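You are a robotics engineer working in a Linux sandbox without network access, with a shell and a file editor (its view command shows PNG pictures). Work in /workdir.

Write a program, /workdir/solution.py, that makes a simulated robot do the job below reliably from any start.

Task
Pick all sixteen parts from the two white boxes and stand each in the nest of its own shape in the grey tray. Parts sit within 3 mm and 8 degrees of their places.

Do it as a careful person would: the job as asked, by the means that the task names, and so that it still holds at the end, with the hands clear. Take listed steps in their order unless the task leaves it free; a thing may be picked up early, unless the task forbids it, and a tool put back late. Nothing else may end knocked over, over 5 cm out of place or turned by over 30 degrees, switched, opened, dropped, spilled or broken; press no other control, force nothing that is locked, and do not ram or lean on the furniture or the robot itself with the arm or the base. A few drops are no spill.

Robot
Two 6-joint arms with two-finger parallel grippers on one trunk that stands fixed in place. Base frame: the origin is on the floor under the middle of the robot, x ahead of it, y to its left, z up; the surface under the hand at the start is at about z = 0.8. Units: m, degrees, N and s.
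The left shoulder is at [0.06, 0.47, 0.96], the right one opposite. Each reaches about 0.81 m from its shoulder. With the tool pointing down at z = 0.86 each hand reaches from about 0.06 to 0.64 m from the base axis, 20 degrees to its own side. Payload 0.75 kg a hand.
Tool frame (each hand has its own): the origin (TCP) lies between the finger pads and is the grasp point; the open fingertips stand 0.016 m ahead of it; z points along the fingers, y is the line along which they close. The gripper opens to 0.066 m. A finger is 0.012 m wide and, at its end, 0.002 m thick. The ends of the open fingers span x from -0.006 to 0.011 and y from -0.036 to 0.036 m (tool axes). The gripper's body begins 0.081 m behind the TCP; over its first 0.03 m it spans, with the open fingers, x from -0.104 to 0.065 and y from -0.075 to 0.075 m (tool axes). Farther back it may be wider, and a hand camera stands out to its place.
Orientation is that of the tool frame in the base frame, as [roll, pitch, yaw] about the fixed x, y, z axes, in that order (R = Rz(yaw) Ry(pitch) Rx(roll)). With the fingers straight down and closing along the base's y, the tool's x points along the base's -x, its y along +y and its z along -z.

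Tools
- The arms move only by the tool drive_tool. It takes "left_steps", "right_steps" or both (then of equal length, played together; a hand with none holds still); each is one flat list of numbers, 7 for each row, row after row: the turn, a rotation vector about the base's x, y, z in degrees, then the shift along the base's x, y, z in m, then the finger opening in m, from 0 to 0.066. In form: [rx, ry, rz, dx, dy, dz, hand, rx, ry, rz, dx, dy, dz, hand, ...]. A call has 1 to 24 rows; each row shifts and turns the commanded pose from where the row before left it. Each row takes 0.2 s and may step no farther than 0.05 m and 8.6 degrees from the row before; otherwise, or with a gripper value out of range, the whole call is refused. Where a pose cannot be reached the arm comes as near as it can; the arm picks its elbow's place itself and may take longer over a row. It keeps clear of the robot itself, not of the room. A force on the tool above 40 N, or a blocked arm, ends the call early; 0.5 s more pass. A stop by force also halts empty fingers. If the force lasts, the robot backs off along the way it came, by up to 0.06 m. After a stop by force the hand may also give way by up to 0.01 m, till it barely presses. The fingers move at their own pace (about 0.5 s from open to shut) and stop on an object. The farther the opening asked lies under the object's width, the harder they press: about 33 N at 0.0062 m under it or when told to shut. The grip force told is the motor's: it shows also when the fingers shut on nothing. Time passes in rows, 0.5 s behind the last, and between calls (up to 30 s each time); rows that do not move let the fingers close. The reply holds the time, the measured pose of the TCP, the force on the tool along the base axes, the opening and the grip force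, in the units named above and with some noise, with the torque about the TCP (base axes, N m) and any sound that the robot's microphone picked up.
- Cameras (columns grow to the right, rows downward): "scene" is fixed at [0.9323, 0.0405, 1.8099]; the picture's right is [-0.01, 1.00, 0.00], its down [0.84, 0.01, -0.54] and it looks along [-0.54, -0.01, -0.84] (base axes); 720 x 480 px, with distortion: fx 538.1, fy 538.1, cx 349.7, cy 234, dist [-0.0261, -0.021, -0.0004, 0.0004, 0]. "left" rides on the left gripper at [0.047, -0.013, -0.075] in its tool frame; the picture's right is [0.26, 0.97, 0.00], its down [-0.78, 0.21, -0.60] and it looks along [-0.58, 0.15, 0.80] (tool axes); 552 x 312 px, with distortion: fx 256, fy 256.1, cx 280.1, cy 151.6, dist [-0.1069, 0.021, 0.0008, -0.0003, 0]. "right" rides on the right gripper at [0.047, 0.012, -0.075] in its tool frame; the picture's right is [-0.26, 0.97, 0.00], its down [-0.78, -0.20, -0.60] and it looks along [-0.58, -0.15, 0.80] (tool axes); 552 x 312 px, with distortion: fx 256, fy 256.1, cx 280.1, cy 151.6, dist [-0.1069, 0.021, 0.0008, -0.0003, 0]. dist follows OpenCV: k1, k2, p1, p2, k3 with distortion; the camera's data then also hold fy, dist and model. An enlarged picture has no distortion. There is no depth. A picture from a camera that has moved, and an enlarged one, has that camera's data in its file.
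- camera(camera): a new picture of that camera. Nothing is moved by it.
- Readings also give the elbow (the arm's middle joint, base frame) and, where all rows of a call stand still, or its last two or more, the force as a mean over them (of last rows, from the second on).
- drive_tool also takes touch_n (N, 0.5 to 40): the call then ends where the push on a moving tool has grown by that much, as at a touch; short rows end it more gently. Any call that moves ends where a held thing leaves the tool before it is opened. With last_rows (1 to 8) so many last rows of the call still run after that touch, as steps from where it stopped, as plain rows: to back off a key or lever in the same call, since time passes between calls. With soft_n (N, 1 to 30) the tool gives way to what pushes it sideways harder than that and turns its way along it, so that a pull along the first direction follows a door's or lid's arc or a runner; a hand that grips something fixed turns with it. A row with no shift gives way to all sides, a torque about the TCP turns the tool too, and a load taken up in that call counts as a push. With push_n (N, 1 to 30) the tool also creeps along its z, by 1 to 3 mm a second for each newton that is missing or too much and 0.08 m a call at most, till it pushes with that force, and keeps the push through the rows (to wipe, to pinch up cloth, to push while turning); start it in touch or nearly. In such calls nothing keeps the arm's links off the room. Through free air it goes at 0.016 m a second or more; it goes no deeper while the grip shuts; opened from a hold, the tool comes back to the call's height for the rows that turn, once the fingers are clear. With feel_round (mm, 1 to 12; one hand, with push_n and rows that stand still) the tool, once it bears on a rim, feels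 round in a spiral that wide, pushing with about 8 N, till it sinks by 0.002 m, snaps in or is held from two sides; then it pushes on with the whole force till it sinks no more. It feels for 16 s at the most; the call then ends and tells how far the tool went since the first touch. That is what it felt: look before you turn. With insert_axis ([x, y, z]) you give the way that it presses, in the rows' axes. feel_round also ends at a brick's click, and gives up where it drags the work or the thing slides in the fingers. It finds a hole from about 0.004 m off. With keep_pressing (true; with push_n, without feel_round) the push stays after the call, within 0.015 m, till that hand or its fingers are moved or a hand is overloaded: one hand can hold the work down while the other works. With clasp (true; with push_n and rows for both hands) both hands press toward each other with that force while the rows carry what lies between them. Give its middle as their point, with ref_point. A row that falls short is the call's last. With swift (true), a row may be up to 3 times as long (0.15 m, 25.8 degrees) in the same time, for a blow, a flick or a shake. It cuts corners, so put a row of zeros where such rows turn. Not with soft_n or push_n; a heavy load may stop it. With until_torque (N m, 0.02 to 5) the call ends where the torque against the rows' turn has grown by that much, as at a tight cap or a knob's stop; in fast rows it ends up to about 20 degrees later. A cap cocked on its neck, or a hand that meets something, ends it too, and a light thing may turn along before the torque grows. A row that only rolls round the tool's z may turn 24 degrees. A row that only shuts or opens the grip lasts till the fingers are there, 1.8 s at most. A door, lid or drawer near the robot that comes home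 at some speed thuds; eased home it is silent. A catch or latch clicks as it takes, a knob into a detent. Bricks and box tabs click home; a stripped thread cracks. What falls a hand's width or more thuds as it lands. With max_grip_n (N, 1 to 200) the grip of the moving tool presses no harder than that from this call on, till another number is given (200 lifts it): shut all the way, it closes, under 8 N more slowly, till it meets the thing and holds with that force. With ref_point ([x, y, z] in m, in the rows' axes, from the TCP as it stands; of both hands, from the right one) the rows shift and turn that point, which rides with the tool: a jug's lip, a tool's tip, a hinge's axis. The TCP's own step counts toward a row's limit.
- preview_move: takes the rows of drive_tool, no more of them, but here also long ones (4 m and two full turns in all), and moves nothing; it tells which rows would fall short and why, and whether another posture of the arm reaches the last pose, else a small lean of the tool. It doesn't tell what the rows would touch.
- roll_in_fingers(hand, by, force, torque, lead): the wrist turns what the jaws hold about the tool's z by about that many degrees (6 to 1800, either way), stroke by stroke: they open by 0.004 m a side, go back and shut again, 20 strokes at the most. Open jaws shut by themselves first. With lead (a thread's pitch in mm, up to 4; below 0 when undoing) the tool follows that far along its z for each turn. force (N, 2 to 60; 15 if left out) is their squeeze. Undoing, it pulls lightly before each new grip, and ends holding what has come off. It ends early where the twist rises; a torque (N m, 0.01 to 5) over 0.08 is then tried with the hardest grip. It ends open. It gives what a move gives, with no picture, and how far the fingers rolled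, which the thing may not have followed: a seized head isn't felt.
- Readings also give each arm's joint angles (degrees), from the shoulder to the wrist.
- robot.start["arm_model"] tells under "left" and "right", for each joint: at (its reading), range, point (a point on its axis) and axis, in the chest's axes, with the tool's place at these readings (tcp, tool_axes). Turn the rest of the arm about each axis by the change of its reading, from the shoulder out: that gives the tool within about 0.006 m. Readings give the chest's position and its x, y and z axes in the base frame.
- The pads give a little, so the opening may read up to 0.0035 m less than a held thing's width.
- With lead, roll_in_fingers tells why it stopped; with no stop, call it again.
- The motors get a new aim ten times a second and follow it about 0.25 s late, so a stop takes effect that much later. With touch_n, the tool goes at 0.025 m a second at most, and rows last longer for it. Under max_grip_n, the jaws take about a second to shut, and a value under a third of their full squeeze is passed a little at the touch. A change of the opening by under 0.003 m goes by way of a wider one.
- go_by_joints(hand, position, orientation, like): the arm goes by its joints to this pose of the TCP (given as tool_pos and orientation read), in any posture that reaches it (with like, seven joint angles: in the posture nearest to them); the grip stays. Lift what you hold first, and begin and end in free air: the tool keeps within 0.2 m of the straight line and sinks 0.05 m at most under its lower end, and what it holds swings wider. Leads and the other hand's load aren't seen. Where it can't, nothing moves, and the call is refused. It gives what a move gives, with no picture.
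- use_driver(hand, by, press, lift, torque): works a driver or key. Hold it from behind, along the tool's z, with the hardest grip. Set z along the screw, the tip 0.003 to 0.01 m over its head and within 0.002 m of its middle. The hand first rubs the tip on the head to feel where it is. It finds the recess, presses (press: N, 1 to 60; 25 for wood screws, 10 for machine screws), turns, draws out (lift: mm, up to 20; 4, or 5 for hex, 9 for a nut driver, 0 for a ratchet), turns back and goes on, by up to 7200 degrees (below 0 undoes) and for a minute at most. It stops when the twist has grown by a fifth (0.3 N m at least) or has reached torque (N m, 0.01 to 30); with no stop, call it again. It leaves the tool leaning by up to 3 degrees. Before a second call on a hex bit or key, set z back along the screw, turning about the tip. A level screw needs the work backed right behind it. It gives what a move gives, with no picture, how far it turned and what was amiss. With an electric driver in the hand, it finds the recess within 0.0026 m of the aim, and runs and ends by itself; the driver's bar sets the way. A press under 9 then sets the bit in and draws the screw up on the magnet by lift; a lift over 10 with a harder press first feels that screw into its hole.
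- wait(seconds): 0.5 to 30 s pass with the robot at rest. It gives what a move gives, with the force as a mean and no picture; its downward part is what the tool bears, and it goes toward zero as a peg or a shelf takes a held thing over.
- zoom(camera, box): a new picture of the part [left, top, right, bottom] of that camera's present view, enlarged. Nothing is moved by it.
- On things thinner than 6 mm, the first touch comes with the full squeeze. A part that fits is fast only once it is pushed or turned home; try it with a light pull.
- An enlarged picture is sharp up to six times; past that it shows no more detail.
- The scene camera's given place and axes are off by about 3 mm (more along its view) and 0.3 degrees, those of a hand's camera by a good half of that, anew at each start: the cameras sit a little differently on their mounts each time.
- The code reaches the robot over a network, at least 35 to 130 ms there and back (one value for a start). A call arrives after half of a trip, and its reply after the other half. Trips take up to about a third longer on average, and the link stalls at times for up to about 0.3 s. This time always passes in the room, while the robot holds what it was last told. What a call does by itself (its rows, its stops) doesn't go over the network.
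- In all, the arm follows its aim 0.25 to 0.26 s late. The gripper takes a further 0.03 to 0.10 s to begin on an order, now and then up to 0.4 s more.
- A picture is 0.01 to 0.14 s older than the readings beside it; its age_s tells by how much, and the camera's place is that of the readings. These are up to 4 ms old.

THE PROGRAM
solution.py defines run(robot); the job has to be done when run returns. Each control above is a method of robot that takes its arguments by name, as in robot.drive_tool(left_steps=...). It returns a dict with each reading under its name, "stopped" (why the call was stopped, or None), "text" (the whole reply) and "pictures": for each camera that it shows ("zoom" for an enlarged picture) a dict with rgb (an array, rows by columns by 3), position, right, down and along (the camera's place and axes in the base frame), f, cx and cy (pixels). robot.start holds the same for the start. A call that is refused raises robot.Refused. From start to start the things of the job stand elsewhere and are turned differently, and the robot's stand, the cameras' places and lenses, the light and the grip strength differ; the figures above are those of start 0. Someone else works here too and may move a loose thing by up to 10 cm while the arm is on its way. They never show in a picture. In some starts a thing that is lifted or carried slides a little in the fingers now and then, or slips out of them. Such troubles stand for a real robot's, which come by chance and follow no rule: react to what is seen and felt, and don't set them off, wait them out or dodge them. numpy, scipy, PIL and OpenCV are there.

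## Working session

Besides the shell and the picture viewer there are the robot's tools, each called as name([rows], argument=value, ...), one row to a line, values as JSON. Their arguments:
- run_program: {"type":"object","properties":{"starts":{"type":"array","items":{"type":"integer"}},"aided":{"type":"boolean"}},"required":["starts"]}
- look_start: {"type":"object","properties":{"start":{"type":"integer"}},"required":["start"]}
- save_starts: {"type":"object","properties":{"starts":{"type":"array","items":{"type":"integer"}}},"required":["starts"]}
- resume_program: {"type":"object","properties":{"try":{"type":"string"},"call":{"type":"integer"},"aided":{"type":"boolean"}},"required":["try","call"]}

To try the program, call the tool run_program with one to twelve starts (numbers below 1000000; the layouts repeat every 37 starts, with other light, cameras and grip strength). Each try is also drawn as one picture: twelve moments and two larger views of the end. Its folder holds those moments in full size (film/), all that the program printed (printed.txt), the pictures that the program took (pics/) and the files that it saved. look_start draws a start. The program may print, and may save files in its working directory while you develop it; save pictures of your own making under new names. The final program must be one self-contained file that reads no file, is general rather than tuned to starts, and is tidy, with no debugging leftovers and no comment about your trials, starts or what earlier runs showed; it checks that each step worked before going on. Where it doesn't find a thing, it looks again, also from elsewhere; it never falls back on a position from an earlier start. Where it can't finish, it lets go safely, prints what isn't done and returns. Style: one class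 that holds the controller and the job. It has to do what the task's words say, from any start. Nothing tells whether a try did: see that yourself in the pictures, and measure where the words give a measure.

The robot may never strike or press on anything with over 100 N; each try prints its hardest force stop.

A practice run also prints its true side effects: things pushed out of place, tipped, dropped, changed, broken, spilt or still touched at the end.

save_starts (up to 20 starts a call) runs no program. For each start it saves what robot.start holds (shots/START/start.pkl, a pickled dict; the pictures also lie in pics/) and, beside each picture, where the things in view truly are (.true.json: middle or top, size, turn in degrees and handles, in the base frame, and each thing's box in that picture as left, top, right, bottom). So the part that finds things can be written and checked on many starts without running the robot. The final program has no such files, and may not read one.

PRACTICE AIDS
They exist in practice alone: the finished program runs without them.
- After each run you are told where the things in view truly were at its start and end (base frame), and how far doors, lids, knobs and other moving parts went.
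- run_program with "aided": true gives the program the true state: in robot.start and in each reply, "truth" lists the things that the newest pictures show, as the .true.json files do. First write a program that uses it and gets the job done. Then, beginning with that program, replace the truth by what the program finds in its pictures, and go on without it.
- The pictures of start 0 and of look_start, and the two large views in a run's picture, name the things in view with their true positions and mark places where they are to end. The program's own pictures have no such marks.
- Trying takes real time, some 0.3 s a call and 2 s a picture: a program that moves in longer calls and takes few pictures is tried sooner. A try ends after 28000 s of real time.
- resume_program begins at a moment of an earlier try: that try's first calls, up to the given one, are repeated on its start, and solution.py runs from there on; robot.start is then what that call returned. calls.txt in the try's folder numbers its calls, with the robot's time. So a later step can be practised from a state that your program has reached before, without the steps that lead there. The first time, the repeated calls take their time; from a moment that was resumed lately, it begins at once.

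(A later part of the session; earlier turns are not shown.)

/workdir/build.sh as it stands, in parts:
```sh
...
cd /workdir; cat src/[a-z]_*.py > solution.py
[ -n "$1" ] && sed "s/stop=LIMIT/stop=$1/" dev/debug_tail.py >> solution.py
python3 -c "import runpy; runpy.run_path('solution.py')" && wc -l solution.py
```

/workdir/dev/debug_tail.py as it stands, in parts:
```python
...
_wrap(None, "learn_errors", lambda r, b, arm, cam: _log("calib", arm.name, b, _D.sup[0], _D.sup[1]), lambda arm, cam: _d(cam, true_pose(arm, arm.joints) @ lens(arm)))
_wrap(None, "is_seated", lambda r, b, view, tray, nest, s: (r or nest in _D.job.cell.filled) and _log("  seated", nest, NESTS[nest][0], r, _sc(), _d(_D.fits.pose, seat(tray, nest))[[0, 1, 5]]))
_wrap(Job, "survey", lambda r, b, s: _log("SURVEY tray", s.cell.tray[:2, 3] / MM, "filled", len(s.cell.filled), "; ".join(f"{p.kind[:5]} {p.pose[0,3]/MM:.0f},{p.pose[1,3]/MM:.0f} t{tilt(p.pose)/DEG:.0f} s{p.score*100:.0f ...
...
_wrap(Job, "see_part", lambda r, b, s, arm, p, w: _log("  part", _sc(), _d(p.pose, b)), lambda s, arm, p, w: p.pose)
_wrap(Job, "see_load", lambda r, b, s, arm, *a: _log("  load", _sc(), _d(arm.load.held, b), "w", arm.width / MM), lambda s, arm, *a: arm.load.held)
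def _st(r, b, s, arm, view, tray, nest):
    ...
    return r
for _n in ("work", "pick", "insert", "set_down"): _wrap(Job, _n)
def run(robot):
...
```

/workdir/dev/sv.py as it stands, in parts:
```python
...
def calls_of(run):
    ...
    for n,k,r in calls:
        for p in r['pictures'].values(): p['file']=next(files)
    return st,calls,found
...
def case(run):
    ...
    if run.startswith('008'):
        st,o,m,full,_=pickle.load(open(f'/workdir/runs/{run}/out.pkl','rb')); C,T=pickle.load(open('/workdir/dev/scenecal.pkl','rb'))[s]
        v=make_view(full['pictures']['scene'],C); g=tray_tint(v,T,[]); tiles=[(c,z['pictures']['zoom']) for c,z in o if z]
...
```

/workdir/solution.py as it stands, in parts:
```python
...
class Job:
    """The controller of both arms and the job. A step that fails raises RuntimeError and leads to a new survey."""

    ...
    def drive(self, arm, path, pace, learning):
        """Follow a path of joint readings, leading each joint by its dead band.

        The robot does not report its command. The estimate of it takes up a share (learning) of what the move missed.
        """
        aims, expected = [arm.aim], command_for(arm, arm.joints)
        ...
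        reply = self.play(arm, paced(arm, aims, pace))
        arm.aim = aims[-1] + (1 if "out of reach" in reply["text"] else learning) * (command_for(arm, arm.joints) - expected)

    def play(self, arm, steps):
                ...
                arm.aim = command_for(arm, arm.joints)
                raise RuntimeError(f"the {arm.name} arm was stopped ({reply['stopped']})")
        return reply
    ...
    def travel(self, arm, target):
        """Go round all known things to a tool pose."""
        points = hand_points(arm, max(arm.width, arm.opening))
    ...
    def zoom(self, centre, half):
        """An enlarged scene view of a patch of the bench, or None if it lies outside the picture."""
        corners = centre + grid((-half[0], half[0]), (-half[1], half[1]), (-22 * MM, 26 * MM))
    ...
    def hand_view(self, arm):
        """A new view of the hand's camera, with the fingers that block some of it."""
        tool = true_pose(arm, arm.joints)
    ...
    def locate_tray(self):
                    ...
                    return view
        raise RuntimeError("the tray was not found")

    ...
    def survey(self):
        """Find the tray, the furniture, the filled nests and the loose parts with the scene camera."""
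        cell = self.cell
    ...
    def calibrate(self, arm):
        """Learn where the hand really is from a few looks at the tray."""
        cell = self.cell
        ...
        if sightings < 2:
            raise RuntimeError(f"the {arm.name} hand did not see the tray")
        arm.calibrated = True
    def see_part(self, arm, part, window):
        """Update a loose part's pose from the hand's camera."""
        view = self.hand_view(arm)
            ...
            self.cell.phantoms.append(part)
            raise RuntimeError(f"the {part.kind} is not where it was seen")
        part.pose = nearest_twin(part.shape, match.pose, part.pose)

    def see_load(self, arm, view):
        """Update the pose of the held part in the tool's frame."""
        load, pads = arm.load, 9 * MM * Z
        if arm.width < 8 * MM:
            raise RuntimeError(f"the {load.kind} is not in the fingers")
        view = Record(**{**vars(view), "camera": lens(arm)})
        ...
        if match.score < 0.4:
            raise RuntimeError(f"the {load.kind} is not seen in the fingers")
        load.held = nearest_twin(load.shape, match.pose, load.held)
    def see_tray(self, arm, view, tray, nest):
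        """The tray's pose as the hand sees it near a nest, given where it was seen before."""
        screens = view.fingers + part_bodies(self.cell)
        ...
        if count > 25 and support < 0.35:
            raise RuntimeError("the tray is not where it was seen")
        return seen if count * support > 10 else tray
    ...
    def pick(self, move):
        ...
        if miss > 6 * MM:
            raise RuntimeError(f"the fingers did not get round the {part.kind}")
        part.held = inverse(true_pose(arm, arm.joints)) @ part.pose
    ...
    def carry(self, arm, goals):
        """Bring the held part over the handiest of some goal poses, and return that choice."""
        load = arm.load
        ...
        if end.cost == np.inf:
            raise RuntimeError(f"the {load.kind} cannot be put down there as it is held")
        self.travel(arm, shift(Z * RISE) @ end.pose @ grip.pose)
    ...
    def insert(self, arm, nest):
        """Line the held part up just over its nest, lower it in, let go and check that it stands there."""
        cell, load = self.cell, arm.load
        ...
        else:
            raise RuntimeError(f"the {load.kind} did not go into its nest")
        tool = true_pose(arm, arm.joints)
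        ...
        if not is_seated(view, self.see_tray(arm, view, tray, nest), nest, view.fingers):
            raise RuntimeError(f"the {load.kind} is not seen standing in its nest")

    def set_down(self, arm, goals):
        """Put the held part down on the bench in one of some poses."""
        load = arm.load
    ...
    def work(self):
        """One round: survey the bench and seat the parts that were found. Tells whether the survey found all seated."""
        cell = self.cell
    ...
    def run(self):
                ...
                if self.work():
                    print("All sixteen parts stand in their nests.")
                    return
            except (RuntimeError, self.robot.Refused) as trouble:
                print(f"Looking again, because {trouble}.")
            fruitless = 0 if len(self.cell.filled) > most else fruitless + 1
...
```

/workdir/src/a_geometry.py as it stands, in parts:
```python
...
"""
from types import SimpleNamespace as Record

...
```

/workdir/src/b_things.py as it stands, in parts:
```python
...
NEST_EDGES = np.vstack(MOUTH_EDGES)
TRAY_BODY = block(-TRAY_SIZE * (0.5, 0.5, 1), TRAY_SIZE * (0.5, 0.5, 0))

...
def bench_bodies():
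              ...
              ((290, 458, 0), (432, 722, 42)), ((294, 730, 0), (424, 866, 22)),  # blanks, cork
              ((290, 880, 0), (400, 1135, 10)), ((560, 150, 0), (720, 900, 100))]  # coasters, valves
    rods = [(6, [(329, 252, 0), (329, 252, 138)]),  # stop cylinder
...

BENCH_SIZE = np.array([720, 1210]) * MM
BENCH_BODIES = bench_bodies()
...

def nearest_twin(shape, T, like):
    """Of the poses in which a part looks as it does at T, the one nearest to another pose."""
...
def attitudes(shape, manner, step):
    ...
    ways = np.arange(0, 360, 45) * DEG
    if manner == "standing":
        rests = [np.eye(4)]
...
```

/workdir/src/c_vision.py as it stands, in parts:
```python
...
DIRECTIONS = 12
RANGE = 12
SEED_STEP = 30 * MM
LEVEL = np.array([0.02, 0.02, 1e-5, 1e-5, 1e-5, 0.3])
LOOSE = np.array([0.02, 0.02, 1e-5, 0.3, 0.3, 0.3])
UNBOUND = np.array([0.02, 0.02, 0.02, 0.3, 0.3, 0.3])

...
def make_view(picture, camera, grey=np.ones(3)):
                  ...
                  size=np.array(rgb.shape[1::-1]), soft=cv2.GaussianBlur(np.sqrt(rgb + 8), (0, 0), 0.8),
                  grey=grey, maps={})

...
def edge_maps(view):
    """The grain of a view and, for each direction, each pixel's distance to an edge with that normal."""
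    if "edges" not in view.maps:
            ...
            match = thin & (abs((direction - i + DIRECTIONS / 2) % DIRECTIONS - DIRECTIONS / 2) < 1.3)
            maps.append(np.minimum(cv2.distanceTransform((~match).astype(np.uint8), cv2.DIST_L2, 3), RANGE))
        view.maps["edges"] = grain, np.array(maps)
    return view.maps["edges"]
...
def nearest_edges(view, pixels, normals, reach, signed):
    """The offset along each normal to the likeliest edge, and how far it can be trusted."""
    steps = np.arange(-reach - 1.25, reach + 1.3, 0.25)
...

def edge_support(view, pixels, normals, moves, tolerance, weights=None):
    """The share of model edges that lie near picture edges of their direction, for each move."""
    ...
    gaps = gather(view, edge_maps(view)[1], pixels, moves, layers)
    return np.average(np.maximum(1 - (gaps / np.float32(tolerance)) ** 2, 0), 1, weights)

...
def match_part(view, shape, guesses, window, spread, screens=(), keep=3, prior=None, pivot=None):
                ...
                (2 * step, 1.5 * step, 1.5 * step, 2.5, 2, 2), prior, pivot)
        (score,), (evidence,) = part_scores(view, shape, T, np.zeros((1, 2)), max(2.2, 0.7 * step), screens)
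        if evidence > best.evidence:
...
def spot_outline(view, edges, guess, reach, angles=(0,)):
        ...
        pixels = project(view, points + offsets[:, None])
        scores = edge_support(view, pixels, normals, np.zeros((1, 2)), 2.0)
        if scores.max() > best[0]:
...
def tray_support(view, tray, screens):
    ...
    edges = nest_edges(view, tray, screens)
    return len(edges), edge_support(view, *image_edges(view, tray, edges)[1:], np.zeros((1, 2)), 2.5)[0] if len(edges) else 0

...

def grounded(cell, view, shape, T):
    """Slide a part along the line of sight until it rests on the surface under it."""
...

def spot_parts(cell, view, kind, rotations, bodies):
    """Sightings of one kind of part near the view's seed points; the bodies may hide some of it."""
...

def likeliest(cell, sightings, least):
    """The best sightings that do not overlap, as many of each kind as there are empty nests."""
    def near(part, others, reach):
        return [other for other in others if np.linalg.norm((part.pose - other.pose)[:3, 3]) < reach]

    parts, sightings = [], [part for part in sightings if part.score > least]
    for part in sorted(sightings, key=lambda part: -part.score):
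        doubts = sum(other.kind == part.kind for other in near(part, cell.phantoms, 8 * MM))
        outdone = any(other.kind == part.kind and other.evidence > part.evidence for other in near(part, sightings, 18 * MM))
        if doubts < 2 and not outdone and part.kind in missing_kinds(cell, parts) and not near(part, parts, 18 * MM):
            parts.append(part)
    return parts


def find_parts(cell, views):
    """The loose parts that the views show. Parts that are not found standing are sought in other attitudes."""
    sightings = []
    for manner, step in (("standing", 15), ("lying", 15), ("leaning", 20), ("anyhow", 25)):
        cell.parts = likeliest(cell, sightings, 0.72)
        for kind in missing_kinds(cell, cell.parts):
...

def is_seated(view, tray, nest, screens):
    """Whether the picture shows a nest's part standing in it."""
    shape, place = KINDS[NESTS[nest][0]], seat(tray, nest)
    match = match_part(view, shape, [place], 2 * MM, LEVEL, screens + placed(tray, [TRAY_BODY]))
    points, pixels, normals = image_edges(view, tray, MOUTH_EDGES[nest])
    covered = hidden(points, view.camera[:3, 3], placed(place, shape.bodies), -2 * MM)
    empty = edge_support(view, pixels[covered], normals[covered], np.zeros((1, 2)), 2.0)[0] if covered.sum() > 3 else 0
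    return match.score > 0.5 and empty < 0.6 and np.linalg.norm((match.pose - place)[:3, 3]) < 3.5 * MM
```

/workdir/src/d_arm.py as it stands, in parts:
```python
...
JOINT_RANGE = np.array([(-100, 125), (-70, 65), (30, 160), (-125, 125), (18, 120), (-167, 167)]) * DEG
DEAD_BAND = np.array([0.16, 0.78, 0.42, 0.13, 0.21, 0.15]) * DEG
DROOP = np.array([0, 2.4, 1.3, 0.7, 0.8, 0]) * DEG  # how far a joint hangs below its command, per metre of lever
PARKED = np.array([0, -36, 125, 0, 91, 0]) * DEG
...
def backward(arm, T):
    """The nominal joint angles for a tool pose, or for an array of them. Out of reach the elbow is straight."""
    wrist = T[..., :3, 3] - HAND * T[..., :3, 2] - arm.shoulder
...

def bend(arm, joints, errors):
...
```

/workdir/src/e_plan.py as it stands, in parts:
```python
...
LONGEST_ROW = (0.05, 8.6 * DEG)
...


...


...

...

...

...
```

View /workdir/view/a.png

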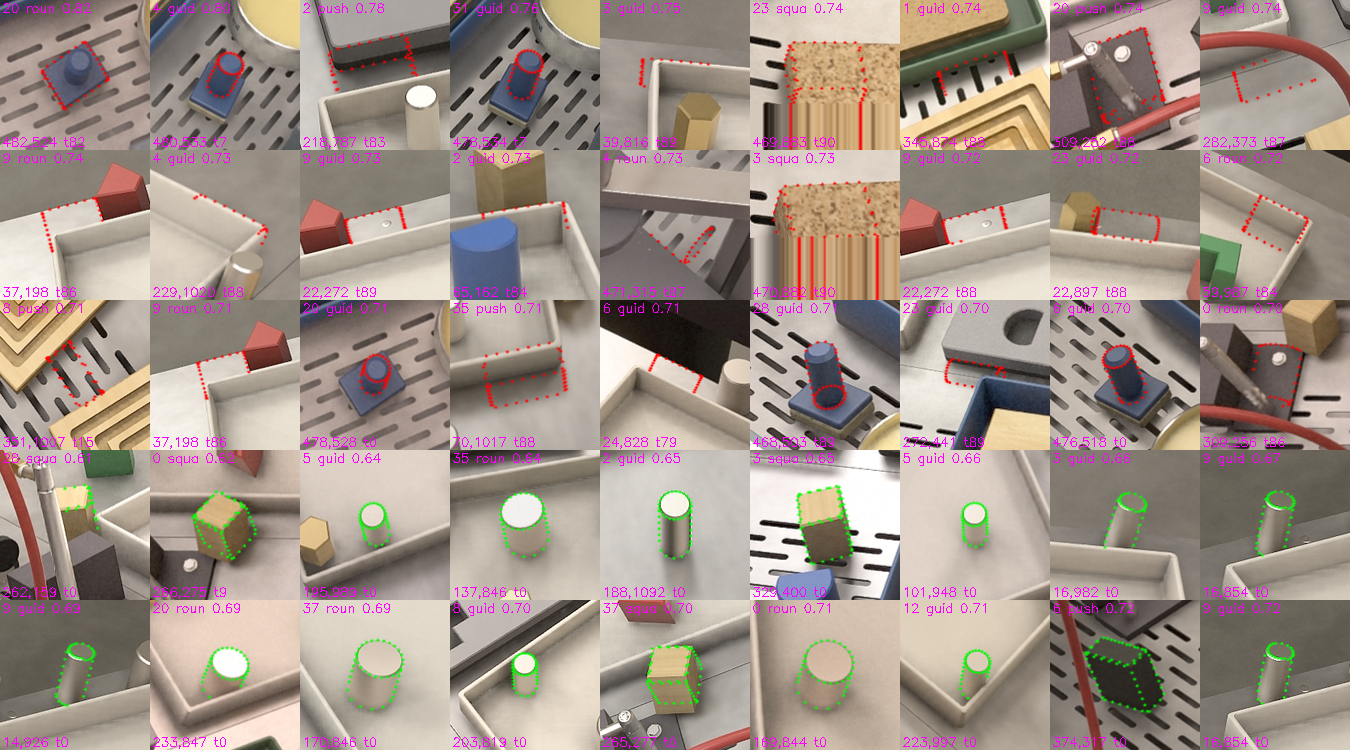

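```bash
cd /workdir && cp -r src /workdir/dev/src_v1 && cat > /tmp/e1.py <<'E'
import sys; sys.path.insert(0,'/workdir/dev')
from ed import *
# ---- things
sub('src/b_things.py',
'''TRAY_BODY = block(''','''NEST_HOLLOWS = [solid(np.vstack([mouth + Z, mouth - Z])) for mouth in MOUTHS]
TRAY_BODY = block(''',
'''BENCH_SIZE = np.array([720, 1210]) * MM''','''BENCH_SIZE = np.array([450, 1210]) * MM  # as far as the arms reach''',
'''((560, 150, 0), (720, 900, 100))]  # coasters, valves''','''((560, 150, 0), (720, 900, 100)),  # coasters, valves
              ((455, 500, 0), (560, 1135, 45))]  # stamp, tins and cork block''',
'''def nearest_twin(''','''def tray_edges(filled):
    """The tray's rim, the mouths of its empty nests and the tops of its seated parts."""
    tops = [apply(T, at_height(KINDS[kind].outline, KINDS[kind].height - NEST_DEPTH)) for kind, T in NESTS]
    outlines = [tops[nest] if nest in filled else MOUTHS[nest] for nest in range(len(NESTS))]
    return line_edges([side for outline in outlines + [at_height(rectangle(*TRAY_SIZE[:2]), 0)] for side in ring(outline)], 4 * MM)


def nearest_twin(''')
# ---- vision
sub('src/c_vision.py',
'''SEED_STEP = 30 * MM
''','''SEED_STEP = 30 * MM
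SURE = 0.72
STILL = np.zeros((1, 2))
''',
'''grey=grey, maps={})''','''grey=grey, maps={}, fingers=[], before=None)''',
'''            maps.append(np.minimum(cv2.distanceTransform((~match).astype(np.uint8), cv2.DIST_L2, 3), RANGE))
        view.maps["edges"] = grain, np.array(maps)''',
'''            maps.append(np.minimum(cv2.distanceTransform((~match).astype(np.uint8), cv2.DIST_L2, 3) * 20, 255))
        view.maps["edges"] = grain, np.array(maps).astype(np.uint8)''',
'''each pixel's distance to an edge with that normal."""''','''each pixel's distance (in twentieths) to an edge with that normal."""''',
'''RANGE = 12
''','',
'''np.float32(tolerance)''','''np.float32(20 * tolerance)''',
'''def edge_support(view, pixels, normals, moves, tolerance, weights=None):''','''def edge_support(view, pixels, normals, moves=STILL, tolerance=2.5, weights=None):''',
'''T, np.zeros((1, 2)), max(2.2''','''T, STILL, max(2.2''',
'''scores = edge_support(view, pixels, normals, np.zeros((1, 2)), 2.0)''','''scores = edge_support(view, pixels, normals, STILL, 2.0)''',
'''edges)[1:], np.zeros((1, 2)), 2.5)[0]''','''edges)[1:])[0]''',
'''normals[covered], np.zeros((1, 2)), 2.0)''','''normals[covered], STILL, 2.0)''',
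'''likeliest(cell, sightings, 0.72)''','''likeliest(cell, sightings, SURE)''')
redef('src/c_vision.py','grounded','''
def sighted_at(view, shape, T, z):
    """Slide a part along the line of sight until its lowest point is at a height."""
    ray = T[:3, 3] - view.camera[:3, 3]
    return shift(ray * (z - lowest(shape, T)) / ray[2]) @ T


def grounded(cell, view, shape, T):
    """Slide a part along the line of sight until it rests on a surface, in a nest or on seated parts."""
    for z in (TRAY_Z, BENCH_Z + 6 * MM, BENCH_Z + BOX_WALL, BENCH_Z):
        if floor_height(cell, sighted_at(view, shape, T, z)[:3, 3]) > z - 0.5 * MM:
            break
    if z == TRAY_Z:
        hollows = placed(cell.tray, [hollow for nest, hollow in enumerate(NEST_HOLLOWS) if nest not in cell.filled])
        others = part_bodies(cell)
        for rise in np.arange(-NEST_DEPTH, 19 * MM if tilt(T) > 30 * DEG else MM, 2 * MM):
            points = apply(sighted_at(view, shape, T, z + rise), shape.skin)
            in_tray = (points[:, 2] < z - MM) & (distances(points, hollows, 3 * MM) > 2 * MM)
            if not in_tray.any() and distances(points, others, MM).min() > -2 * MM:
                return sighted_at(view, shape, T, z + rise)
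    return sighted_at(view, shape, T, z)
''')
redef('src/c_vision.py','spot_parts','''
def credit(view, shape, match, screens):
    """How far a match can be believed.

    Standing steel shows faintly, stray lines mimic a colourless part on its side, and what an earlier picture
    did not show cannot be furniture.
    """
    score = match.score + 0.08 * (shape.colour == "steel")
    if shape.colour in ("steel", "black") and tilt(match.pose) > DEG:
        score -= 0.13
    if view.before:
        score += 0.3 * max(match.score - part_scores(view.before, shape, match.pose, STILL, 2.2, screens)[0][0] - 0.05, 0)
    return score


def spot_parts(cell, view, kind, rotations, bodies):
    """Sightings of one kind of part near the view's seed points; the bodies may hide some of it."""
    shape = KINDS[kind]
    blur = 7 * MM / pixel_size(view, view.seeds.mean(0))
    tinted = sample(cv2.GaussianBlur(colour_map(view, shape.colour), (0, 0), blur), project(view, view.seeds)[None])[0] > 0.1
    found = []
    for seed in view.seeds[tinted & (distances(view.seeds, bodies, MM) > -5 * MM)]:
        screens = [body for body in bodies + view.fingers if hidden(seed[None], view.camera[:3, 3], [body], 45 * MM)[0]]
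        guesses = [sighted_at(view, shape, shift(seed) @ R, floor_height(cell, seed)) for R in rotations]
        match = match_part(view, shape, guesses, 0.6 * SEED_STEP, LEVEL if tilt(rotations[0]) < DEG else LOOSE, screens)
        if match.score > 0.4:
            match = settle_part(view, shape, grounded(cell, view, shape, match.pose), screens)
            T = grounded(cell, view, shape, match.pose)
            core = np.maximum(apply(T, shape.skin * 0.6), (-np.inf, -np.inf, floor_height(cell, T[:3, 3]) + MM))
            if distances(core, bodies, MM).min() > 0 and on_bench(cell, T[:3, 3]):
                found.append(Record(kind=kind, shape=shape, pose=T, ray=unit(T[:3, 3] - view.camera[:3, 3]),
                                    score=credit(view, shape, match, screens), evidence=match.evidence))
    return found
''')
redef('src/c_vision.py','likeliest','''
def likeliest(cell, sightings, least):
    """The best sightings that do not overlap, as many of each kind as there are empty nests."""
    def near(part, others, reach):
        return [other for other in others if np.linalg.norm((part.pose - other.pose)[:3, 3]) < reach]

    def belief(part):
        return part.score - 0.12 * sum(other.kind == part.kind for other in near(part, cell.phantoms, 18 * MM))

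    parts, sightings = [], [part for part in sightings if belief(part) > least]
    for part in sorted(sightings, key=belief, reverse=True):
        outdone = any(other.kind == part.kind and other.evidence > part.evidence and other.score > part.score - 0.1
                      for other in near(part, sightings, 18 * MM))
        if not outdone and part.kind in missing_kinds(cell, parts) and not near(part, parts, 18 * MM):
            parts.append(part)
    return parts
''')
# ---- arm
sub('src/d_arm.py',
'''DEAD_BAND = np.array([0.16, 0.78, 0.42, 0.13, 0.21, 0.15]) * DEG
''','''FRICTION = np.array([(0.16, 0.2, 0.42, 0.13, 0.21, 0.15), (0, 1.25, 0, 0, 0, 0)]) * DEG  # fixed, and per metre of lever
''',
'''(2 * UPPER_ARM * FOREARM), -1, 1))''','''(2 * UPPER_ARM * FOREARM), -1, 0.99))''',
'''Out of reach the elbow is straight.''','''Out of reach the elbow is nearly straight.''',
'''def bend(''','''def dead_band(arm, joints):
    """How far friction makes each moving joint trail its command."""
    return FRICTION[0] + FRICTION[1] * abs(forward(arm, joints)[1])


def bend(''')
# ---- plan
redef('src/e_plan.py','make_grips','''
def make_grips(shape):
    """The ways of holding a part near its top: the tool's pose in the part's frame, the width and a cost."""
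    grips = []
    for angle, middle, width, cost in shape.pinches:
        for facing in (-90, 90) if shape.turns % 2 else (90,):
            for lean in (0, 15, -15, 30, -30, 45, -45, 60, -60, 90, -90):
                height = 0 if abs(lean) == 90 else shape.height / 2 - 7 * MM
                pad = shift(np.r_[np.array(middle) * MM, height]) @ turn(Z * (angle + facing) * DEG) @ turn(Y * (180 + lean) * DEG)
                end_on = ramp(np.arccos(abs(pad[2, :3] @ SIGHT)), 22 * DEG, 6 * DEG)
                grips += [Record(pose=pad @ shift((-PAD_X, 0, -bite * MM)), width=width * MM, cost=cost + extra + 3 * end_on)
                          for bite, extra in ((9, 0), (13, 5))]
    return grips
''')
redef('src/e_plan.py','raised','''
def backed(T, distance):
    """A tool pose, or an array of them, drawn back and a little up, along the faces of its pads."""
    result = T.copy()
    result[..., :3, 3] += distance * unit(Z - T[..., 2:3, 1] * T[..., :3, 1] - 4 * T[..., :3, 2])
    return result
''')
sub('src/e_plan.py',
'''PAD_X = 2.5 * MM
''','''PAD_X = 2.5 * MM
SIGHT = unit(np.array([-0.53, 0, 1]))  # from the hand's camera to its pads
''',
'''    """The cost of coming down to a tool pose, by how near''','''    """The cost of going to a tool pose and up from it, by how near''',
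'''    points = np.vstack([apply(raised(T, height), hand) for height in np.linspace(0, RISE, 4)])
''','''    ways = [P for way in RISE * np.array([0.3, 0.65, 1]) for P in (backed(T, way), shift(Z * way) @ T)]
    points = np.vstack([apply(P, hand) for P in [T] + ways])
''',
'''    return np.maximum(strain(arm, tools, leeway), strain(arm, shift(Z * RISE) @ tools, leeway))''',
'''    return strain(arm, np.array([tools, backed(tools, RISE), shift(Z * RISE) @ tools]), leeway).max(0)''',
'''                best, limit = first, first.cost + second.cost - 0.5
''','''                best, first.cost = first, first.cost + second.cost
                limit = best.cost - 0.5
''')
redef('src/e_plan.py','plan_next','''
def plan_next(cell, arms, parts):
    """The easiest move of one of the parts: straight to a nest, or by way of a clear place where that is much easier."""
    best, limit = None, np.inf
    for part in parts:
        best = plan_nesting(cell, arms, part, obstacles(cell, part), limit) or best
        limit = best.cost if best else limit
    limit -= 12
    for part in parts if limit > 2 else []:
        best = plan_staging(cell, arms, part, obstacles(cell, part), limit) or best
        limit = min(limit, best.cost - 2) if best else limit
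    return best
''')
E
python3 /tmp/e1.py && cat > src/f_job.py <<'E'
# ---------------------------------------------------------------- the job

# Views of the tray for calibrating an arm: height of the tool, then its lean, sway and roll in degrees.
CALIBRATION_VIEWS = ((0.97, 10, 0, 0), (0.93, 0, -12, 70), (0.91, 28, 0, 140), (0.90, -8, 0, 0), (0.92, 15, 12, -80))

# Expected shift and turn of the tray as a hand sees it and of a part that stands on the bench;
# then, in the tool's frame, of a part that has shifted in the fingers and of one that has not.
TRAY_SPREAD = np.r_[np.array([2, 2, 0.3]) * MM, np.array([0.1, 0.1, 0.15]) * DEG]
PART_SPREAD = np.r_[np.array([20, 20, 0.5]) * MM, np.array([0.15, 0.15, 20]) * DEG]
LOAD_SPREAD = np.r_[np.array([2, 2, 0.7]) * MM, np.array([0.5, 1, 5]) * DEG]
STEADY_SPREAD = np.r_[np.array([0.3, 0.3, 0.1]) * MM, np.array([0.15, 0.3, 0.2]) * DEG]

PATIENCE = 8  # rounds in a row that may seat no part


class Job:
    """The controller of both arms and the job. A step that fails raises RuntimeError and leads to a new survey."""

    def __init__(self, robot):
        self.robot = robot
        self.arms = [make_arm("left", 1, robot.start), make_arm("right", -1, robot.start)]
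        self.scene_camera = camera_pose(robot.start["pictures"]["scene"])
        self.scene, self.views, self.first_views = None, [], {}
        self.cell = Record(tray=None, bench=None, boxes=[], parts=[], filled=set(), failures=[], phantoms=[])
        self.read(robot.start)
        for arm in self.arms:
            arm.aim = command_for(arm, arm.joints)

    # ------------------------------------------------------------ moving

    def read(self, reply):
        for arm in self.arms:
            arm.joints = backward(arm, read_pose(arm.name, reply))
            arm.width = reply[arm.name + "_width"]

    def drive(self, arm, path, pace, learning):
        """Follow a path of joint readings, leading each joint by its dead band.

        The robot does not report its command. The estimate of it takes up a share (learning) of what the move missed.
        """
        aims, expected = [arm.aim], command_for(arm, arm.joints)
        band = dead_band(arm, arm.joints)
        lead = np.clip(arm.aim - expected, -band, band)
        for before, after in zip([arm.joints] + path, path):
            band = dead_band(arm, after)
            lead = np.clip(lead + 8 * (after - before), -band, band)
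            aims.append(command_for(arm, after) + lead)
            expected = np.clip(expected, aims[-1] - band, aims[-1] + band)
        reply = self.play(arm, paced(arm, aims, pace))
        arm.aim = aims[-1] + (1 if "out of reach" in reply["text"] else learning) * (command_for(arm, arm.joints) - expected)

    def play(self, arm, steps):
        rows = np.c_[steps[:, 3:] / DEG, steps[:, :3], np.full(len(steps), min(arm.opening, FULLY_OPEN))]
        for first in range(0, len(rows), 24):
            reply = self.robot.drive_tool(**{arm.name + "_steps": rows[first:first + 24].ravel().tolist()})
            self.read(reply)
            if reply["stopped"]:
                arm.aim = command_for(arm, arm.joints)
                raise RuntimeError(f"the {arm.name} arm was stopped ({reply['stopped']})")
        return reply

    def set_fingers(self, arm, opening):
        arm.opening = opening
        self.play(arm, np.zeros((2, 6)))

    def steer(self, arm, target, pace=0.4, pressing=False):
        """Go straight to a tool pose nearby, or as near to it as the arm reaches."""
        self.drive(arm, straight(arm, true_pose(arm, arm.joints), target), pace, 0 if pressing else 0.3)

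    def travel(self, arm, target):
        """Go round all known things to a tool pose."""
        points = hand_points(arm, max(arm.width, arm.opening))
        if arm.load:
            points = np.vstack([points, apply(arm.load.held, arm.load.shape.skin)])
        self.drive(arm, plan_route(arm, target, points, [] if self.cell.bench is None else obstacles(self.cell)), 1, 0.5)

    def park(self, but=None):
        for arm in self.arms:
            if arm is not but and abs(arm.joints - PARKED).max() > 8 * DEG:
                self.travel(arm, true_pose(arm, PARKED))

    # ------------------------------------------------------------ looking

    def scene_view(self):
        grey = self.scene.grey if self.scene else np.ones(3)
        self.scene = make_view(self.robot.camera(camera="scene")["pictures"]["scene"], self.scene_camera, grey)

    def zoom(self, centre, half):
        """An enlarged scene view of a patch of the bench, or None if it lies outside the picture."""
        corners = centre + grid((-half[0], half[0]), (-half[1], half[1]), (-22 * MM, 26 * MM))
        pixels = np.clip(project(self.scene, corners), 0, self.scene.size)
        if np.ptp(pixels, axis=0).min() < 20:
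            return None
        reply = self.robot.zoom(camera="scene", box=np.r_[pixels.min(0), pixels.max(0)].tolist())
        return make_view(reply["pictures"]["zoom"], self.scene_camera, self.scene.grey)

    def tray_view(self, tray):
        return self.zoom(tray[:3, 3], abs(tray[:2, :2]) @ TRAY_SIZE[:2] / 2) or self.scene

    def hand_view(self, arm):
        """A new view of the hand's camera, with the fingers that block some of it."""
        tool = true_pose(arm, arm.joints)
        view = make_view(self.robot.camera(camera=arm.name)["pictures"][arm.name], tool @ lens(arm), arm.grey)
        view.fingers = placed(tool, fingers(arm.width))
        return view

    def find_tray(self):
        """Find the empty tray, and correct the scene camera's pose so that the tray lies flat on the bench."""
        self.scene_view()
        guess = spot_tray(self.scene)
        view = self.tray_view(guess)
        tray = search_tray(view, guess, [], 24)
        if tray is None:
            raise RuntimeError("the tray was not found")
        level = motion(np.r_[0, 0, 0, aligning(tray[:3, 2], Z)], self.scene_camera[:3, 3])
        correction = shift(Z * (TRAY_Z - (level @ tray)[2, 3])) @ level
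        self.scene_camera = self.scene.camera = view.camera = correction @ self.scene_camera
        self.cell.tray = correction @ tray
        self.scene.grey = view.grey = tray_tint(view, self.cell.tray, [])
        return view

    def follow_tray(self):
        """See whether the tray is still in its place, and if not, where it is now."""
        self.scene_view()
        cell, edges = self.cell, tray_edges(self.cell.filled)
        for moved in (False, True):
            guess = spot_outline(self.scene, edges[::3], cell.tray, 0.12, np.arange(-45, 46, 2) * DEG) if moved else cell.tray
            view = self.tray_view(guess)
            tray = fit(view, lambda _: edges, guess, LEVEL, (8, 6, 4, 3, 2))
            if edge_support(view, *image_edges(view, tray, edges)[1:])[0] > 0.42:
                if abs(apply(tray, edges[:, 0]) - apply(cell.tray, edges[:, 0])).max() > 1.5 * MM:
                    cell.tray = tray
                return view
        raise RuntimeError("the tray was not found")

    def locate_furniture(self):
        cell = self.cell
        if cell.bench is None:
            cell.bench = spot_outline(self.scene, BENCH_EDGES, shift(np.r_[cell.tray[:2, 3] - (0.16, 0.59), BENCH_Z]), 0.15)
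        cell.boxes = [spot_outline(self.scene, BOX_EDGES, cell.bench @ shift((0.15, y, 0)), 0.11, np.arange(-8, 9, 2) * DEG)
                      for y in (0.28, 0.905)]

    def add_view(self, view, seeds):
        view.seeds = seeds[in_picture(view, project(view, seeds)) & on_bench(self.cell, seeds)]
        if len(view.seeds):
            self.views.append(view)

    def survey(self):
        """Find the tray, the furniture, the filled nests and the loose parts with the scene camera."""
        cell = self.cell
        self.park()
        view = self.find_tray() if cell.tray is None else self.follow_tray()
        self.locate_furniture()
        cell.filled = {nest for nest in range(len(NESTS)) if is_seated(view, cell.tray, nest)}
        cell.parts, self.views = [], []
        if missing_kinds(cell, []):
            for centre in apply(cell.bench, grid((0.115, 0.355), np.arange(0.085, BENCH_SIZE[1], 0.21), [TRAY_SIZE[2]])):
                view = self.zoom(centre, (0.16, 0.135))
                if view:
                    view.before = self.first_views.setdefault(tuple(centre), view)
                    self.add_view(view, centre + SEED_STEP * grid(np.arange(-3.5, 4), range(-3, 4), [0]))
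            cell.parts = find_parts(cell, self.views)

    def sweep(self):
        """Look over the whole bench with the hands, for parts that the scene camera does not show."""
        cell = self.cell
        seeds = apply(cell.bench, grid(*[np.arange(10 * MM, size, SEED_STEP) for size in BENCH_SIZE], [TRAY_SIZE[2]]))
        for arm in self.arms:
            self.park(but=arm)
            arm.opening = FULLY_OPEN
            for side, depth in grid((0.08, 0.24, 0.4, 0.54), (-0.04, 0.08, 0.2)):
                point = apply(cell.bench, np.array([depth, BENCH_SIZE[1] / 2 + side * arm.side, 0.105]))
                self.travel(arm, lookout(arm, point, 60 * max(depth, 0), 0, 0))
                view = self.hand_view(arm)
                self.add_view(view, seeds[np.linalg.norm(seeds - view.camera[:3, 3], axis=1) < 0.25 + 0.3 * depth])
        cell.parts = find_parts(cell, self.views)

    def calibrate(self, arm):
        """Learn where the hand really is from a few looks at the tray."""
        cell = self.cell
        self.park(but=arm)
        sightings = 0
        for height, lean, sway, roll in CALIBRATION_VIEWS:
            point = np.r_[cell.tray[:2, 3] + (0, 0.05 * arm.side), height]
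            self.travel(arm, lookout(arm, point, lean, sway, roll))
            view = self.hand_view(arm)
            screens = view.fingers + part_bodies(cell)
            tray = search_tray(view, cell.tray, screens, 32 if sightings else 56)
            if tray is not None:
                learn_errors(arm, cell.tray @ inverse(tray) @ view.camera)
                if not sightings:
                    arm.grey = tray_tint(view, tray, screens)
                sightings += 1
        if sightings < 2:
            raise RuntimeError(f"the {arm.name} hand did not see the tray")
        arm.calibrated = True

    def see_part(self, arm, part, window):
        """Update a loose part's pose from the hand's camera."""
        view, T = self.hand_view(arm), part.pose
        screens = view.fingers + [body for body in obstacles(self.cell, part)
                                  if hidden(T[None, :3, 3], view.camera[:3, 3], [body], 45 * MM)[0]]
        plain = tilt(T) < 5 * DEG and floor_height(self.cell, T[:3, 3]) < TRAY_Z
        guesses = [motion(np.r_[part.ray * depth * window, Z * yaw * DEG], T[:3, 3]) @ T
                   for depth in ((0,) if plain else (0, -1, 1)) for yaw in (0, -8, 8)]
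        match = match_part(view, part.shape, guesses, window, PART_SPREAD if plain else UNBOUND / 4, screens, prior=T)
        if match.score < 0.5:
            self.cell.phantoms.append(part)
            raise RuntimeError(f"the {part.kind} is not where it was seen")
        part.pose = nearest_twin(part.shape, match.pose, T)

    def see_load(self, arm, view):
        """Update the pose of the held part in the tool's frame."""
        load, pads = arm.load, 9 * MM * Z
        if arm.width < 8 * MM:
            raise RuntimeError(f"the {load.kind} is not in the fingers")
        view = Record(**{**vars(view), "camera": lens(arm)})
        screens = fingers(arm.width) + placed(inverse(true_pose(arm, arm.joints)) @ self.cell.tray, [TRAY_BODY])
        steady = match_part(view, load.shape, [load.taken], 0, STEADY_SPREAD, screens, prior=load.taken, pivot=pads)
        match = match_part(view, load.shape, [load.taken], 3 * MM, LOAD_SPREAD, screens, prior=load.taken, pivot=pads)
        if match.score < 0.68:
            guesses = [motion(np.r_[0, 0, slide * MM, 0, pitch * DEG, yaw * DEG], pads) @ load.taken
                       for slide, pitch, yaw in grid((0, 6), (0, -10, 10, -22, 22), (0, -15, 15, -30, 30))]
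            moved = match_part(view, load.shape, guesses, 6 * MM, 3 * LOAD_SPREAD, screens, keep=6, pivot=pads)
            match = moved if moved.evidence > 1.25 * match.evidence else match
        if max(match.score, steady.score) < 0.4:
            raise RuntimeError(f"the {load.kind} is not seen in the fingers")
        if load.held is None or match.evidence > 1.08 * steady.evidence:
            load.held = load.taken = nearest_twin(load.shape, match.pose, load.taken)
        else:
            load.held = steady.pose

    def see_tray(self, arm, view, tray, nest):
        """The tray's pose as the hand sees it near a nest, given where it was seen before."""
        screens = view.fingers + part_bodies(self.cell)
        if arm.load:
            screens += placed(true_pose(arm, arm.joints) @ arm.load.held, arm.load.shape.bodies)
        seen = fit(view, lambda T: nest_edges(view, T, screens), tray, TRAY_SPREAD, (10, 7, 5, 3, 2.5, 2.5),
                   pivot=(tray @ NESTS[nest][1])[:3, 3], signed=True)
        count, support = tray_support(view, seen, screens)
        if count > 25 and support < 0.35:
            raise RuntimeError("the tray is not where it was seen")
        return seen if count * support > 10 else tray

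    # ------------------------------------------------------------ handling

    def approach(self, move):
        """Go near a part and look at it. Tells whether it lies as the move assumed."""
        arm, part = move.arm, move.part
        self.park(but=arm)
        part.pose, arm.opening = move.start.pose, move.start.opening
        self.travel(arm, backed(part.pose @ move.grip.pose, RISE))
        self.see_part(arm, part, 12 * MM)
        change = np.linalg.norm(difference(part.pose, move.start.pose).reshape(2, 3), axis=1)
        return (change < (9 * MM, 9 * DEG)).all()

    def pick(self, arm, part, grip):
        self.cell.failures.append(part.pose @ grip.pose)
        for _ in range(4):
            self.steer(arm, backed(part.pose @ grip.pose, 20 * MM))
            self.see_part(arm, part, 4 * MM)
            miss = (inverse(part.pose @ grip.pose) @ true_pose(arm, arm.joints))[1, 3]
            if abs(miss) < (arm.opening - grip.width) / 5:
                break
        for _ in range(3):
            self.steer(arm, part.pose @ grip.pose, 0.25)
            miss = np.linalg.norm(difference(part.pose @ grip.pose, true_pose(arm, arm.joints))[:3])
            if miss < 2.5 * MM:
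                break
        if miss > 6 * MM:
            raise RuntimeError(f"the fingers did not get round the {part.kind}")
        opening = arm.opening
        part.held = part.taken = inverse(true_pose(arm, arm.joints)) @ part.pose
        self.set_fingers(arm, 0)
        if not 11 * MM < arm.width < grip.width + 4 * MM:
            self.cell.phantoms.append(part)
            self.release(arm, opening)
            raise RuntimeError(f"the fingers did not close on the {part.kind}")
        self.cell.parts = [other for other in self.cell.parts if other is not part]
        arm.load = part
        self.steer(arm, shift(Z * RISE) @ true_pose(arm, arm.joints))
        self.see_load(arm, self.hand_view(arm), fresh=True)
        self.cell.failures.pop()

    def carry(self, arm, goals):
        """Bring the held part over the handiest of some goal poses, and return that choice."""
        load = arm.load
        grip, ends = Record(pose=inverse(load.held), width=arm.width + 2 * MM), twins(load.shape, goals)
        end = best_hold(arm, grip, ends, hold_strain(arm, ends @ grip.pose, 5 * DEG), obstacles(self.cell))
        if end.cost == np.inf:
            raise RuntimeError(f"the {load.kind} cannot be put down there as it is held")
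        self.travel(arm, shift(Z * RISE) @ end.pose @ grip.pose)
        return end

    def release(self, arm, opening):
        arm.load = None
        self.set_fingers(arm, opening)
        self.steer(arm, backed(true_pose(arm, arm.joints), RISE))

    def insert(self, arm, nest):
        """Line the held part up just over its nest, lower it in, let go and check that it stands there."""
        cell, load = self.cell, arm.load
        end = self.carry(arm, [seat(cell.tray, nest)])
        foot = -Z * np.sign(end.pose[2, 2]) * load.shape.height / 2
        tray = cell.tray
        for attempt in range(30):
            view, tool = self.hand_view(arm), true_pose(arm, arm.joints)
            self.see_load(arm, view)
            tray = self.see_tray(arm, view, tray, nest)
            goal = nearest_twin(load.shape, seat(tray, nest), tool @ load.held)
            miss = apply(tool @ load.held, foot) - apply(goal, foot)
            gap, aside = miss[2] - NEST_DEPTH, np.linalg.norm(miss[:2])
            askew = np.linalg.norm(difference(tool @ load.held, goal)[3:])
            hover = shift(Z * (NEST_DEPTH + 4 * MM)) @ goal @ inverse(load.held)
            if gap < -4.5 * MM and aside < 4 * MM and askew < 10 * DEG:
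                break
            if strain(arm, hover, 8 * DEG) == np.inf:
                raise RuntimeError(f"the {load.kind} has turned too far in the fingers")
            if gap < 0 and (aside > 1.5 * MM or askew > 3 * DEG):
                self.steer(arm, shift(Z * (4 * MM - gap)) @ tool)
            elif gap > 8 * MM or aside > (0.9 + 0.03 * attempt) * MM or askew > 2.5 * DEG:
                self.steer(arm, hover)
            else:
                self.steer(arm, shift(-Z * (gap + 9 * MM) - miss * (0.5, 0.5, 0)) @ tool, 0.15, pressing=True)
                if apply(true_pose(arm, arm.joints) @ load.held, foot)[2] > tray[2, 3] - 4.5 * MM:
                    self.steer(arm, shift(Z * 4 * MM) @ true_pose(arm, arm.joints))
        else:
            raise RuntimeError(f"the {load.kind} did not go into its nest")
        room = apply(tool, hand_points(arm, end.opening))[:, 2].min() - tray[2, 3] - 2 * MM
        self.steer(arm, shift(-Z * min(room, miss[2])) @ tool, 0.15, pressing=True)
        self.release(arm, end.opening)
        cell.filled.add(nest)
        view = self.hand_view(arm)
        if not is_seated(view, self.see_tray(arm, view, tray, nest), nest):
            raise RuntimeError(f"the {load.kind} is not seen standing in its nest")

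    def set_down(self, arm, goals):
        """Put the held part down on the bench in one of some poses."""
        load = arm.load
        end = self.carry(arm, goals)
        with suppress(RuntimeError):
            self.see_load(arm, self.hand_view(arm))
        tool = end.pose @ inverse(load.held)
        self.steer(arm, shift(Z * 8 * MM) @ tool)
        for depth in np.array([3, 7, 11]) * MM:
            self.steer(arm, shift(-Z * depth) @ tool, 0.15, pressing=True)
            if true_pose(arm, arm.joints)[2, 3] > tool[2, 3] - depth + MM:
                break
        self.release(arm, end.opening)
        load.pose = end.pose
        self.cell.parts.append(load)
        self.see_part(arm, load, 8 * MM)

    def transfer(self, move):
        if self.approach(move):
            self.pick(move.arm, move.part, move.grip)
            if move.nest is None:
                self.set_down(move.arm, [move.end.pose])
            else:
                self.insert(move.arm, move.nest)

    def free_hands(self):
        """Draw the hands up and put down whatever they still hold."""
        self.read(self.robot.wait(seconds=0.5))
        for arm in self.arms:
            tool = true_pose(arm, arm.joints)
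            if arm.opening == 0 and (arm.width < 8 * MM or not arm.load):
                arm.load = None
                self.set_fingers(arm, arm.width + 12 * MM)
            if tool[2, 3] < BENCH_Z + 0.075:
                way = min(BENCH_Z + 0.1 - tool[2, 3], RISE)
                self.steer(arm, shift(Z * way) @ tool if arm.load else backed(tool, way))
            if arm.load:
                with suppress(RuntimeError):
                    self.follow_tray()
                shape = arm.load.shape
                rotations = attitudes(shape, "standing", 30 * DEG) + attitudes(shape, "lying", 30 * DEG)
                spots = free_spots(self.cell, obstacles(self.cell), [tool[:3, 3]], 8)
                self.set_down(arm, [resting(self.cell, shape, spot, R) for spot in spots for R in rotations])

    # ------------------------------------------------------------ the whole job

    def work(self, thorough):
        """One round: survey the bench and seat the parts that were found. Tells whether the survey found all seated."""
        cell = self.cell
        self.free_hands()
        self.survey()
        if len(cell.filled) == len(NESTS):
            return True
        for arm in self.arms:
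            if not arm.calibrated:
                self.calibrate(arm)
        if thorough and missing_kinds(cell, [part for part in cell.parts if part.score > SURE]):
            self.sweep()
        # A part that lies on the tray hides nests, so it goes first and the tray is surveyed again.
        strays = [part for part in cell.parts if floor_height(cell, part.pose[:3, 3]) == TRAY_Z and part.score > SURE]
        tasks = strays if plan_next(cell, self.arms, strays) else cell.parts
        for _ in range(4 * len(tasks)):
            move = plan_next(cell, self.arms, [part for part in cell.parts if any(part is task for task in tasks)])
            if move is None:
                break
            self.transfer(move)
        cell.phantoms += [part for part in cell.parts if part.score < SURE and not strays]
        return False

    def run(self):
        troubles = RuntimeError, self.robot.Refused
        most, fruitless = 0, 0
        while fruitless < PATIENCE:
            try:
                if self.work(thorough=fruitless % 2 == 1):
                    print("All sixteen parts stand in their nests.")
                    return
            except troubles as trouble:
                print(f"Looking again, because {trouble}.")
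            fruitless = 0 if len(self.cell.filled) > most else fruitless + 1
            most = max(most, len(self.cell.filled))
        for step in (self.free_hands, self.park):
            with suppress(*troubles):
                step()
        empty = [kind for nest, (kind, _) in enumerate(NESTS) if nest not in self.cell.filled]
        print("Not done:", "no part in the nest for " + ", ".join(empty) if empty else "the last check of the tray failed")


def run(robot):
    Job(robot).run()
E
python3 - <<'E'
import sys; sys.path.insert(0,'/workdir/dev')
from ed import *
sub('src/a_geometry.py','from types import','from contextlib import suppress\nfrom types import')
sub('src/f_job.py','def see_load(self, arm, view):','def see_load(self, arm, view, fresh=False):','if load.held is None or match','if fresh or match')
sub('src/c_vision.py','def is_seated(view, tray, nest, screens):','def is_seated(view, tray, nest):','LEVEL, screens + placed(tray, [TRAY_BODY]))','LEVEL, view.fingers + placed(tray, [TRAY_BODY]))')
sub('dev/debug_tail.py','lambda r, b, view, tray, nest, s: (r or','lambda r, b, view, tray, nest: (r or',
'lambda r, b, s, arm, *a: _log("  load"','lambda r, b, s, arm, *a, **k: _log("  load"','lambda s, arm, *a: arm.load.held','lambda s, arm, *a, **k: arm.load.held',
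'("work", "pick",','("work", "approach", "pick",')
E
./build.sh 30
cat > dev/t21.py <<'E'
# follow_tray and is_seated on all tray zooms of runs
from sv import *
import sys
rows=[]
for run in sys.argv[1:]:
    st,calls,_=calls_of(run); cell,views,tr=case(run); C=views[0].camera; g=views[0].grey; seen=set()
    for i,(n,k,r) in enumerate(calls):
        if n=='camera' and k['camera']=='scene':
            z=calls[i+1][2]; v=make_view(loaded(z['pictures']['zoom']),C,g); off=cell.tray[:2,3]-tr[0]['centre'][:2]
            F={j for j in range(16) if any(np.linalg.norm(seat(cell.tray,j)[:3,3]-np.r_[off,0]-t['centre'])<.005 for t in z['truth'])}
            if len(F) in seen: continue
            seen.add(len(F)); S={j for j in range(16) if is_seated(v,cell.tray,j)}
            e=tray_edges(S); T=fit(v,lambda _:e,cell.tray,LEVEL,(8,6,4,3,2)); sc=make_view(loaded(r['pictures']['scene']),C,g); t0=time.time()
            bad=shift((.05,.07,0))@cell.tray@turn(Z*.3); T2=spot_outline(sc,e[::3],bad,.12,np.arange(-45,46,2)*DEG) if len(F)>13 else T
            print(run,i,len(F),'wrong',[(NESTS[j][0],j in S) for j in F^S],'sup',edge_support(v,*image_edges(v,T,e)[1:]),edge_support(v,*image_edges(v,fit(v,lambda _:e,bad,LEVEL,(8,6,4,3,2)),e)[1:]),difference(T,cell.tray)[[0,1,5]]*[1e3,1e3,57],difference(T2,cell.tray)[[0,1,5]]*[1e3,1e3,57],round(time.time()-t0))
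            for j in range(16):
                shape,place=KINDS[NESTS[j][0]],seat(cell.tray,j); m=match_part(v,shape,[place],2*MM,LEVEL,placed(cell.tray,[TRAY_BODY]))
                points,pixels,normals=image_edges(v,cell.tray,MOUTH_EDGES[j]); c=hidden(points,C[:3,3],placed(place,shape.bodies),-2*MM)
                rows.append((NESTS[j][0],j in F or (j==3 and j in S),m.score,edge_support(v,pixels[c],normals[c],STILL,2.0)[0]))
for k in KINDS: print(k[:6],*[f"{lab}: score {np.percentile([r[2] for r in rows if r[:2]==(k,lab)],[0,50,100])} empty {np.percentile([r[3] for r in rows if r[:2]==(k,lab)],[0,50,100])}" for lab in (True,False)])
E
cd dev && python3 t21.py 013_start{0,2,3,7,8,9}
```

```text
1599 solution.py
013_start0 2 0 wrong [] sup [0.86] [0.08] [0.25 0.36 0.14] [0.25 0.36 0.14] 0
013_start0 417 13 wrong [('feed cam', True)] sup [0.74] [0.1] [0.11 0.18 0.16] [0.11 0.18 0.16] 0
013_start2 2 0 wrong [] sup [0.92] [0.09] [0.08 0.   0.06] [0.08 0.   0.06] 0
013_start2 200 9 wrong [] sup [0.79] [0.12] [ 0.03 -0.18  0.08] [ 0.03 -0.18  0.08] 0
013_start2 309 10 wrong [] sup [0.79] [0.11] [ 0.08 -0.27  0.1 ] [ 0.08 -0.27  0.1 ] 0
013_start3 2 0 wrong [] sup [0.89] [0.13] [ 0.1  -0.07  0.02] [ 0.1  -0.07  0.02] 0
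013_start3 335 12 wrong [('pusher head', True)] sup [0.66] [0.12] [-0.05  0.08 -0.06] [-0.05  0.08 -0.06] 0
013_start7 2 0 wrong [] sup [0.89] [0.12] [ 0.07 -0.25 -0.  ] [ 0.07 -0.25 -0.  ] 0
013_start7 450 12 wrong [('pusher head', True), ('feed cam', True), ('corner stop', True), ('feed cam', True)] sup [0.74] [0.11] [-0.08 -0.22  0.09] [-0.08 -0.22  0.09] 0
013_start8 2 0 wrong [] sup [0.95] [0.12] [-0.1   0.31 -0.01] [-0.1   0.31 -0.01] 0
013_start8 347 12 wrong [('pusher head', True)] sup [0.83] [0.09] [-0.03 -0.03  0.01] [-0.03 -0.03  0.01] 0
013_start8 488 15 wrong [('pusher head', True)] sup [0.84] [0.09] [-0.07 -0.51  0.01] [-0.58 -1.45 -0.03] 4
013_start9 2 0 wrong [] sup [0.94] [0.11] [ 0.03  0.06 -0.02] [ 0.03  0.06 -0.02] 0
013_start9 312 10 wrong [('pusher head', True), ('feed cam', True)] sup [0.8] [0.09] [0.01 0.14 0.04] [0.01 0.14 0.04] 0
013_start9 468 14 wrong [('pusher head', True), ('feed cam', True)] sup [0.76] [0.11] [-0.15  0.23  0.09] [-1.23  0.12  0.03] 8
hex sp True: score [0.62 0.74 0.91] empty [0.  0.  0.4] False: score [0. 0. 0.] empty [0.26 0.86 0.94]
round  True: score [0.72 0.81 0.84] empty [0.   0.   0.33] False: score [0. 0. 0.] empty [0.61 0.94 1.  ]
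guide  True: score [0.71 0.77 0.88] empty [0.   0.   0.24] False: score [0. 0. 0.] empty [0.07 0.91 1.  ]
square True: score [0.77 0.88 0.92] empty [0.   0.   0.44] False: score [0. 0. 0.] empty [0.18 0.86 0.97]
corner True: score [0.85 0.87 0.93] empty [0.   0.   0.28] False: score [0.   0.   0.87] empty [0.09 0.83 0.95]
clamp  True: score [0.87 0.91 0.95] empty [0.   0.   0.03] False: score [0. 0. 0.] empty [0.66 0.89 0.96]
feed c True: score [0.84 0.88 0.9 ] empty [0.   0.   0.01] False: score [0.   0.   0.95] empty [0.   0.79 0.95]
pusher True: score [0.83 0.91 0.93] empty [0.   0.   0.15] False: score [0.   0.   0.86] empty [0.34 0.84 0.95]
```

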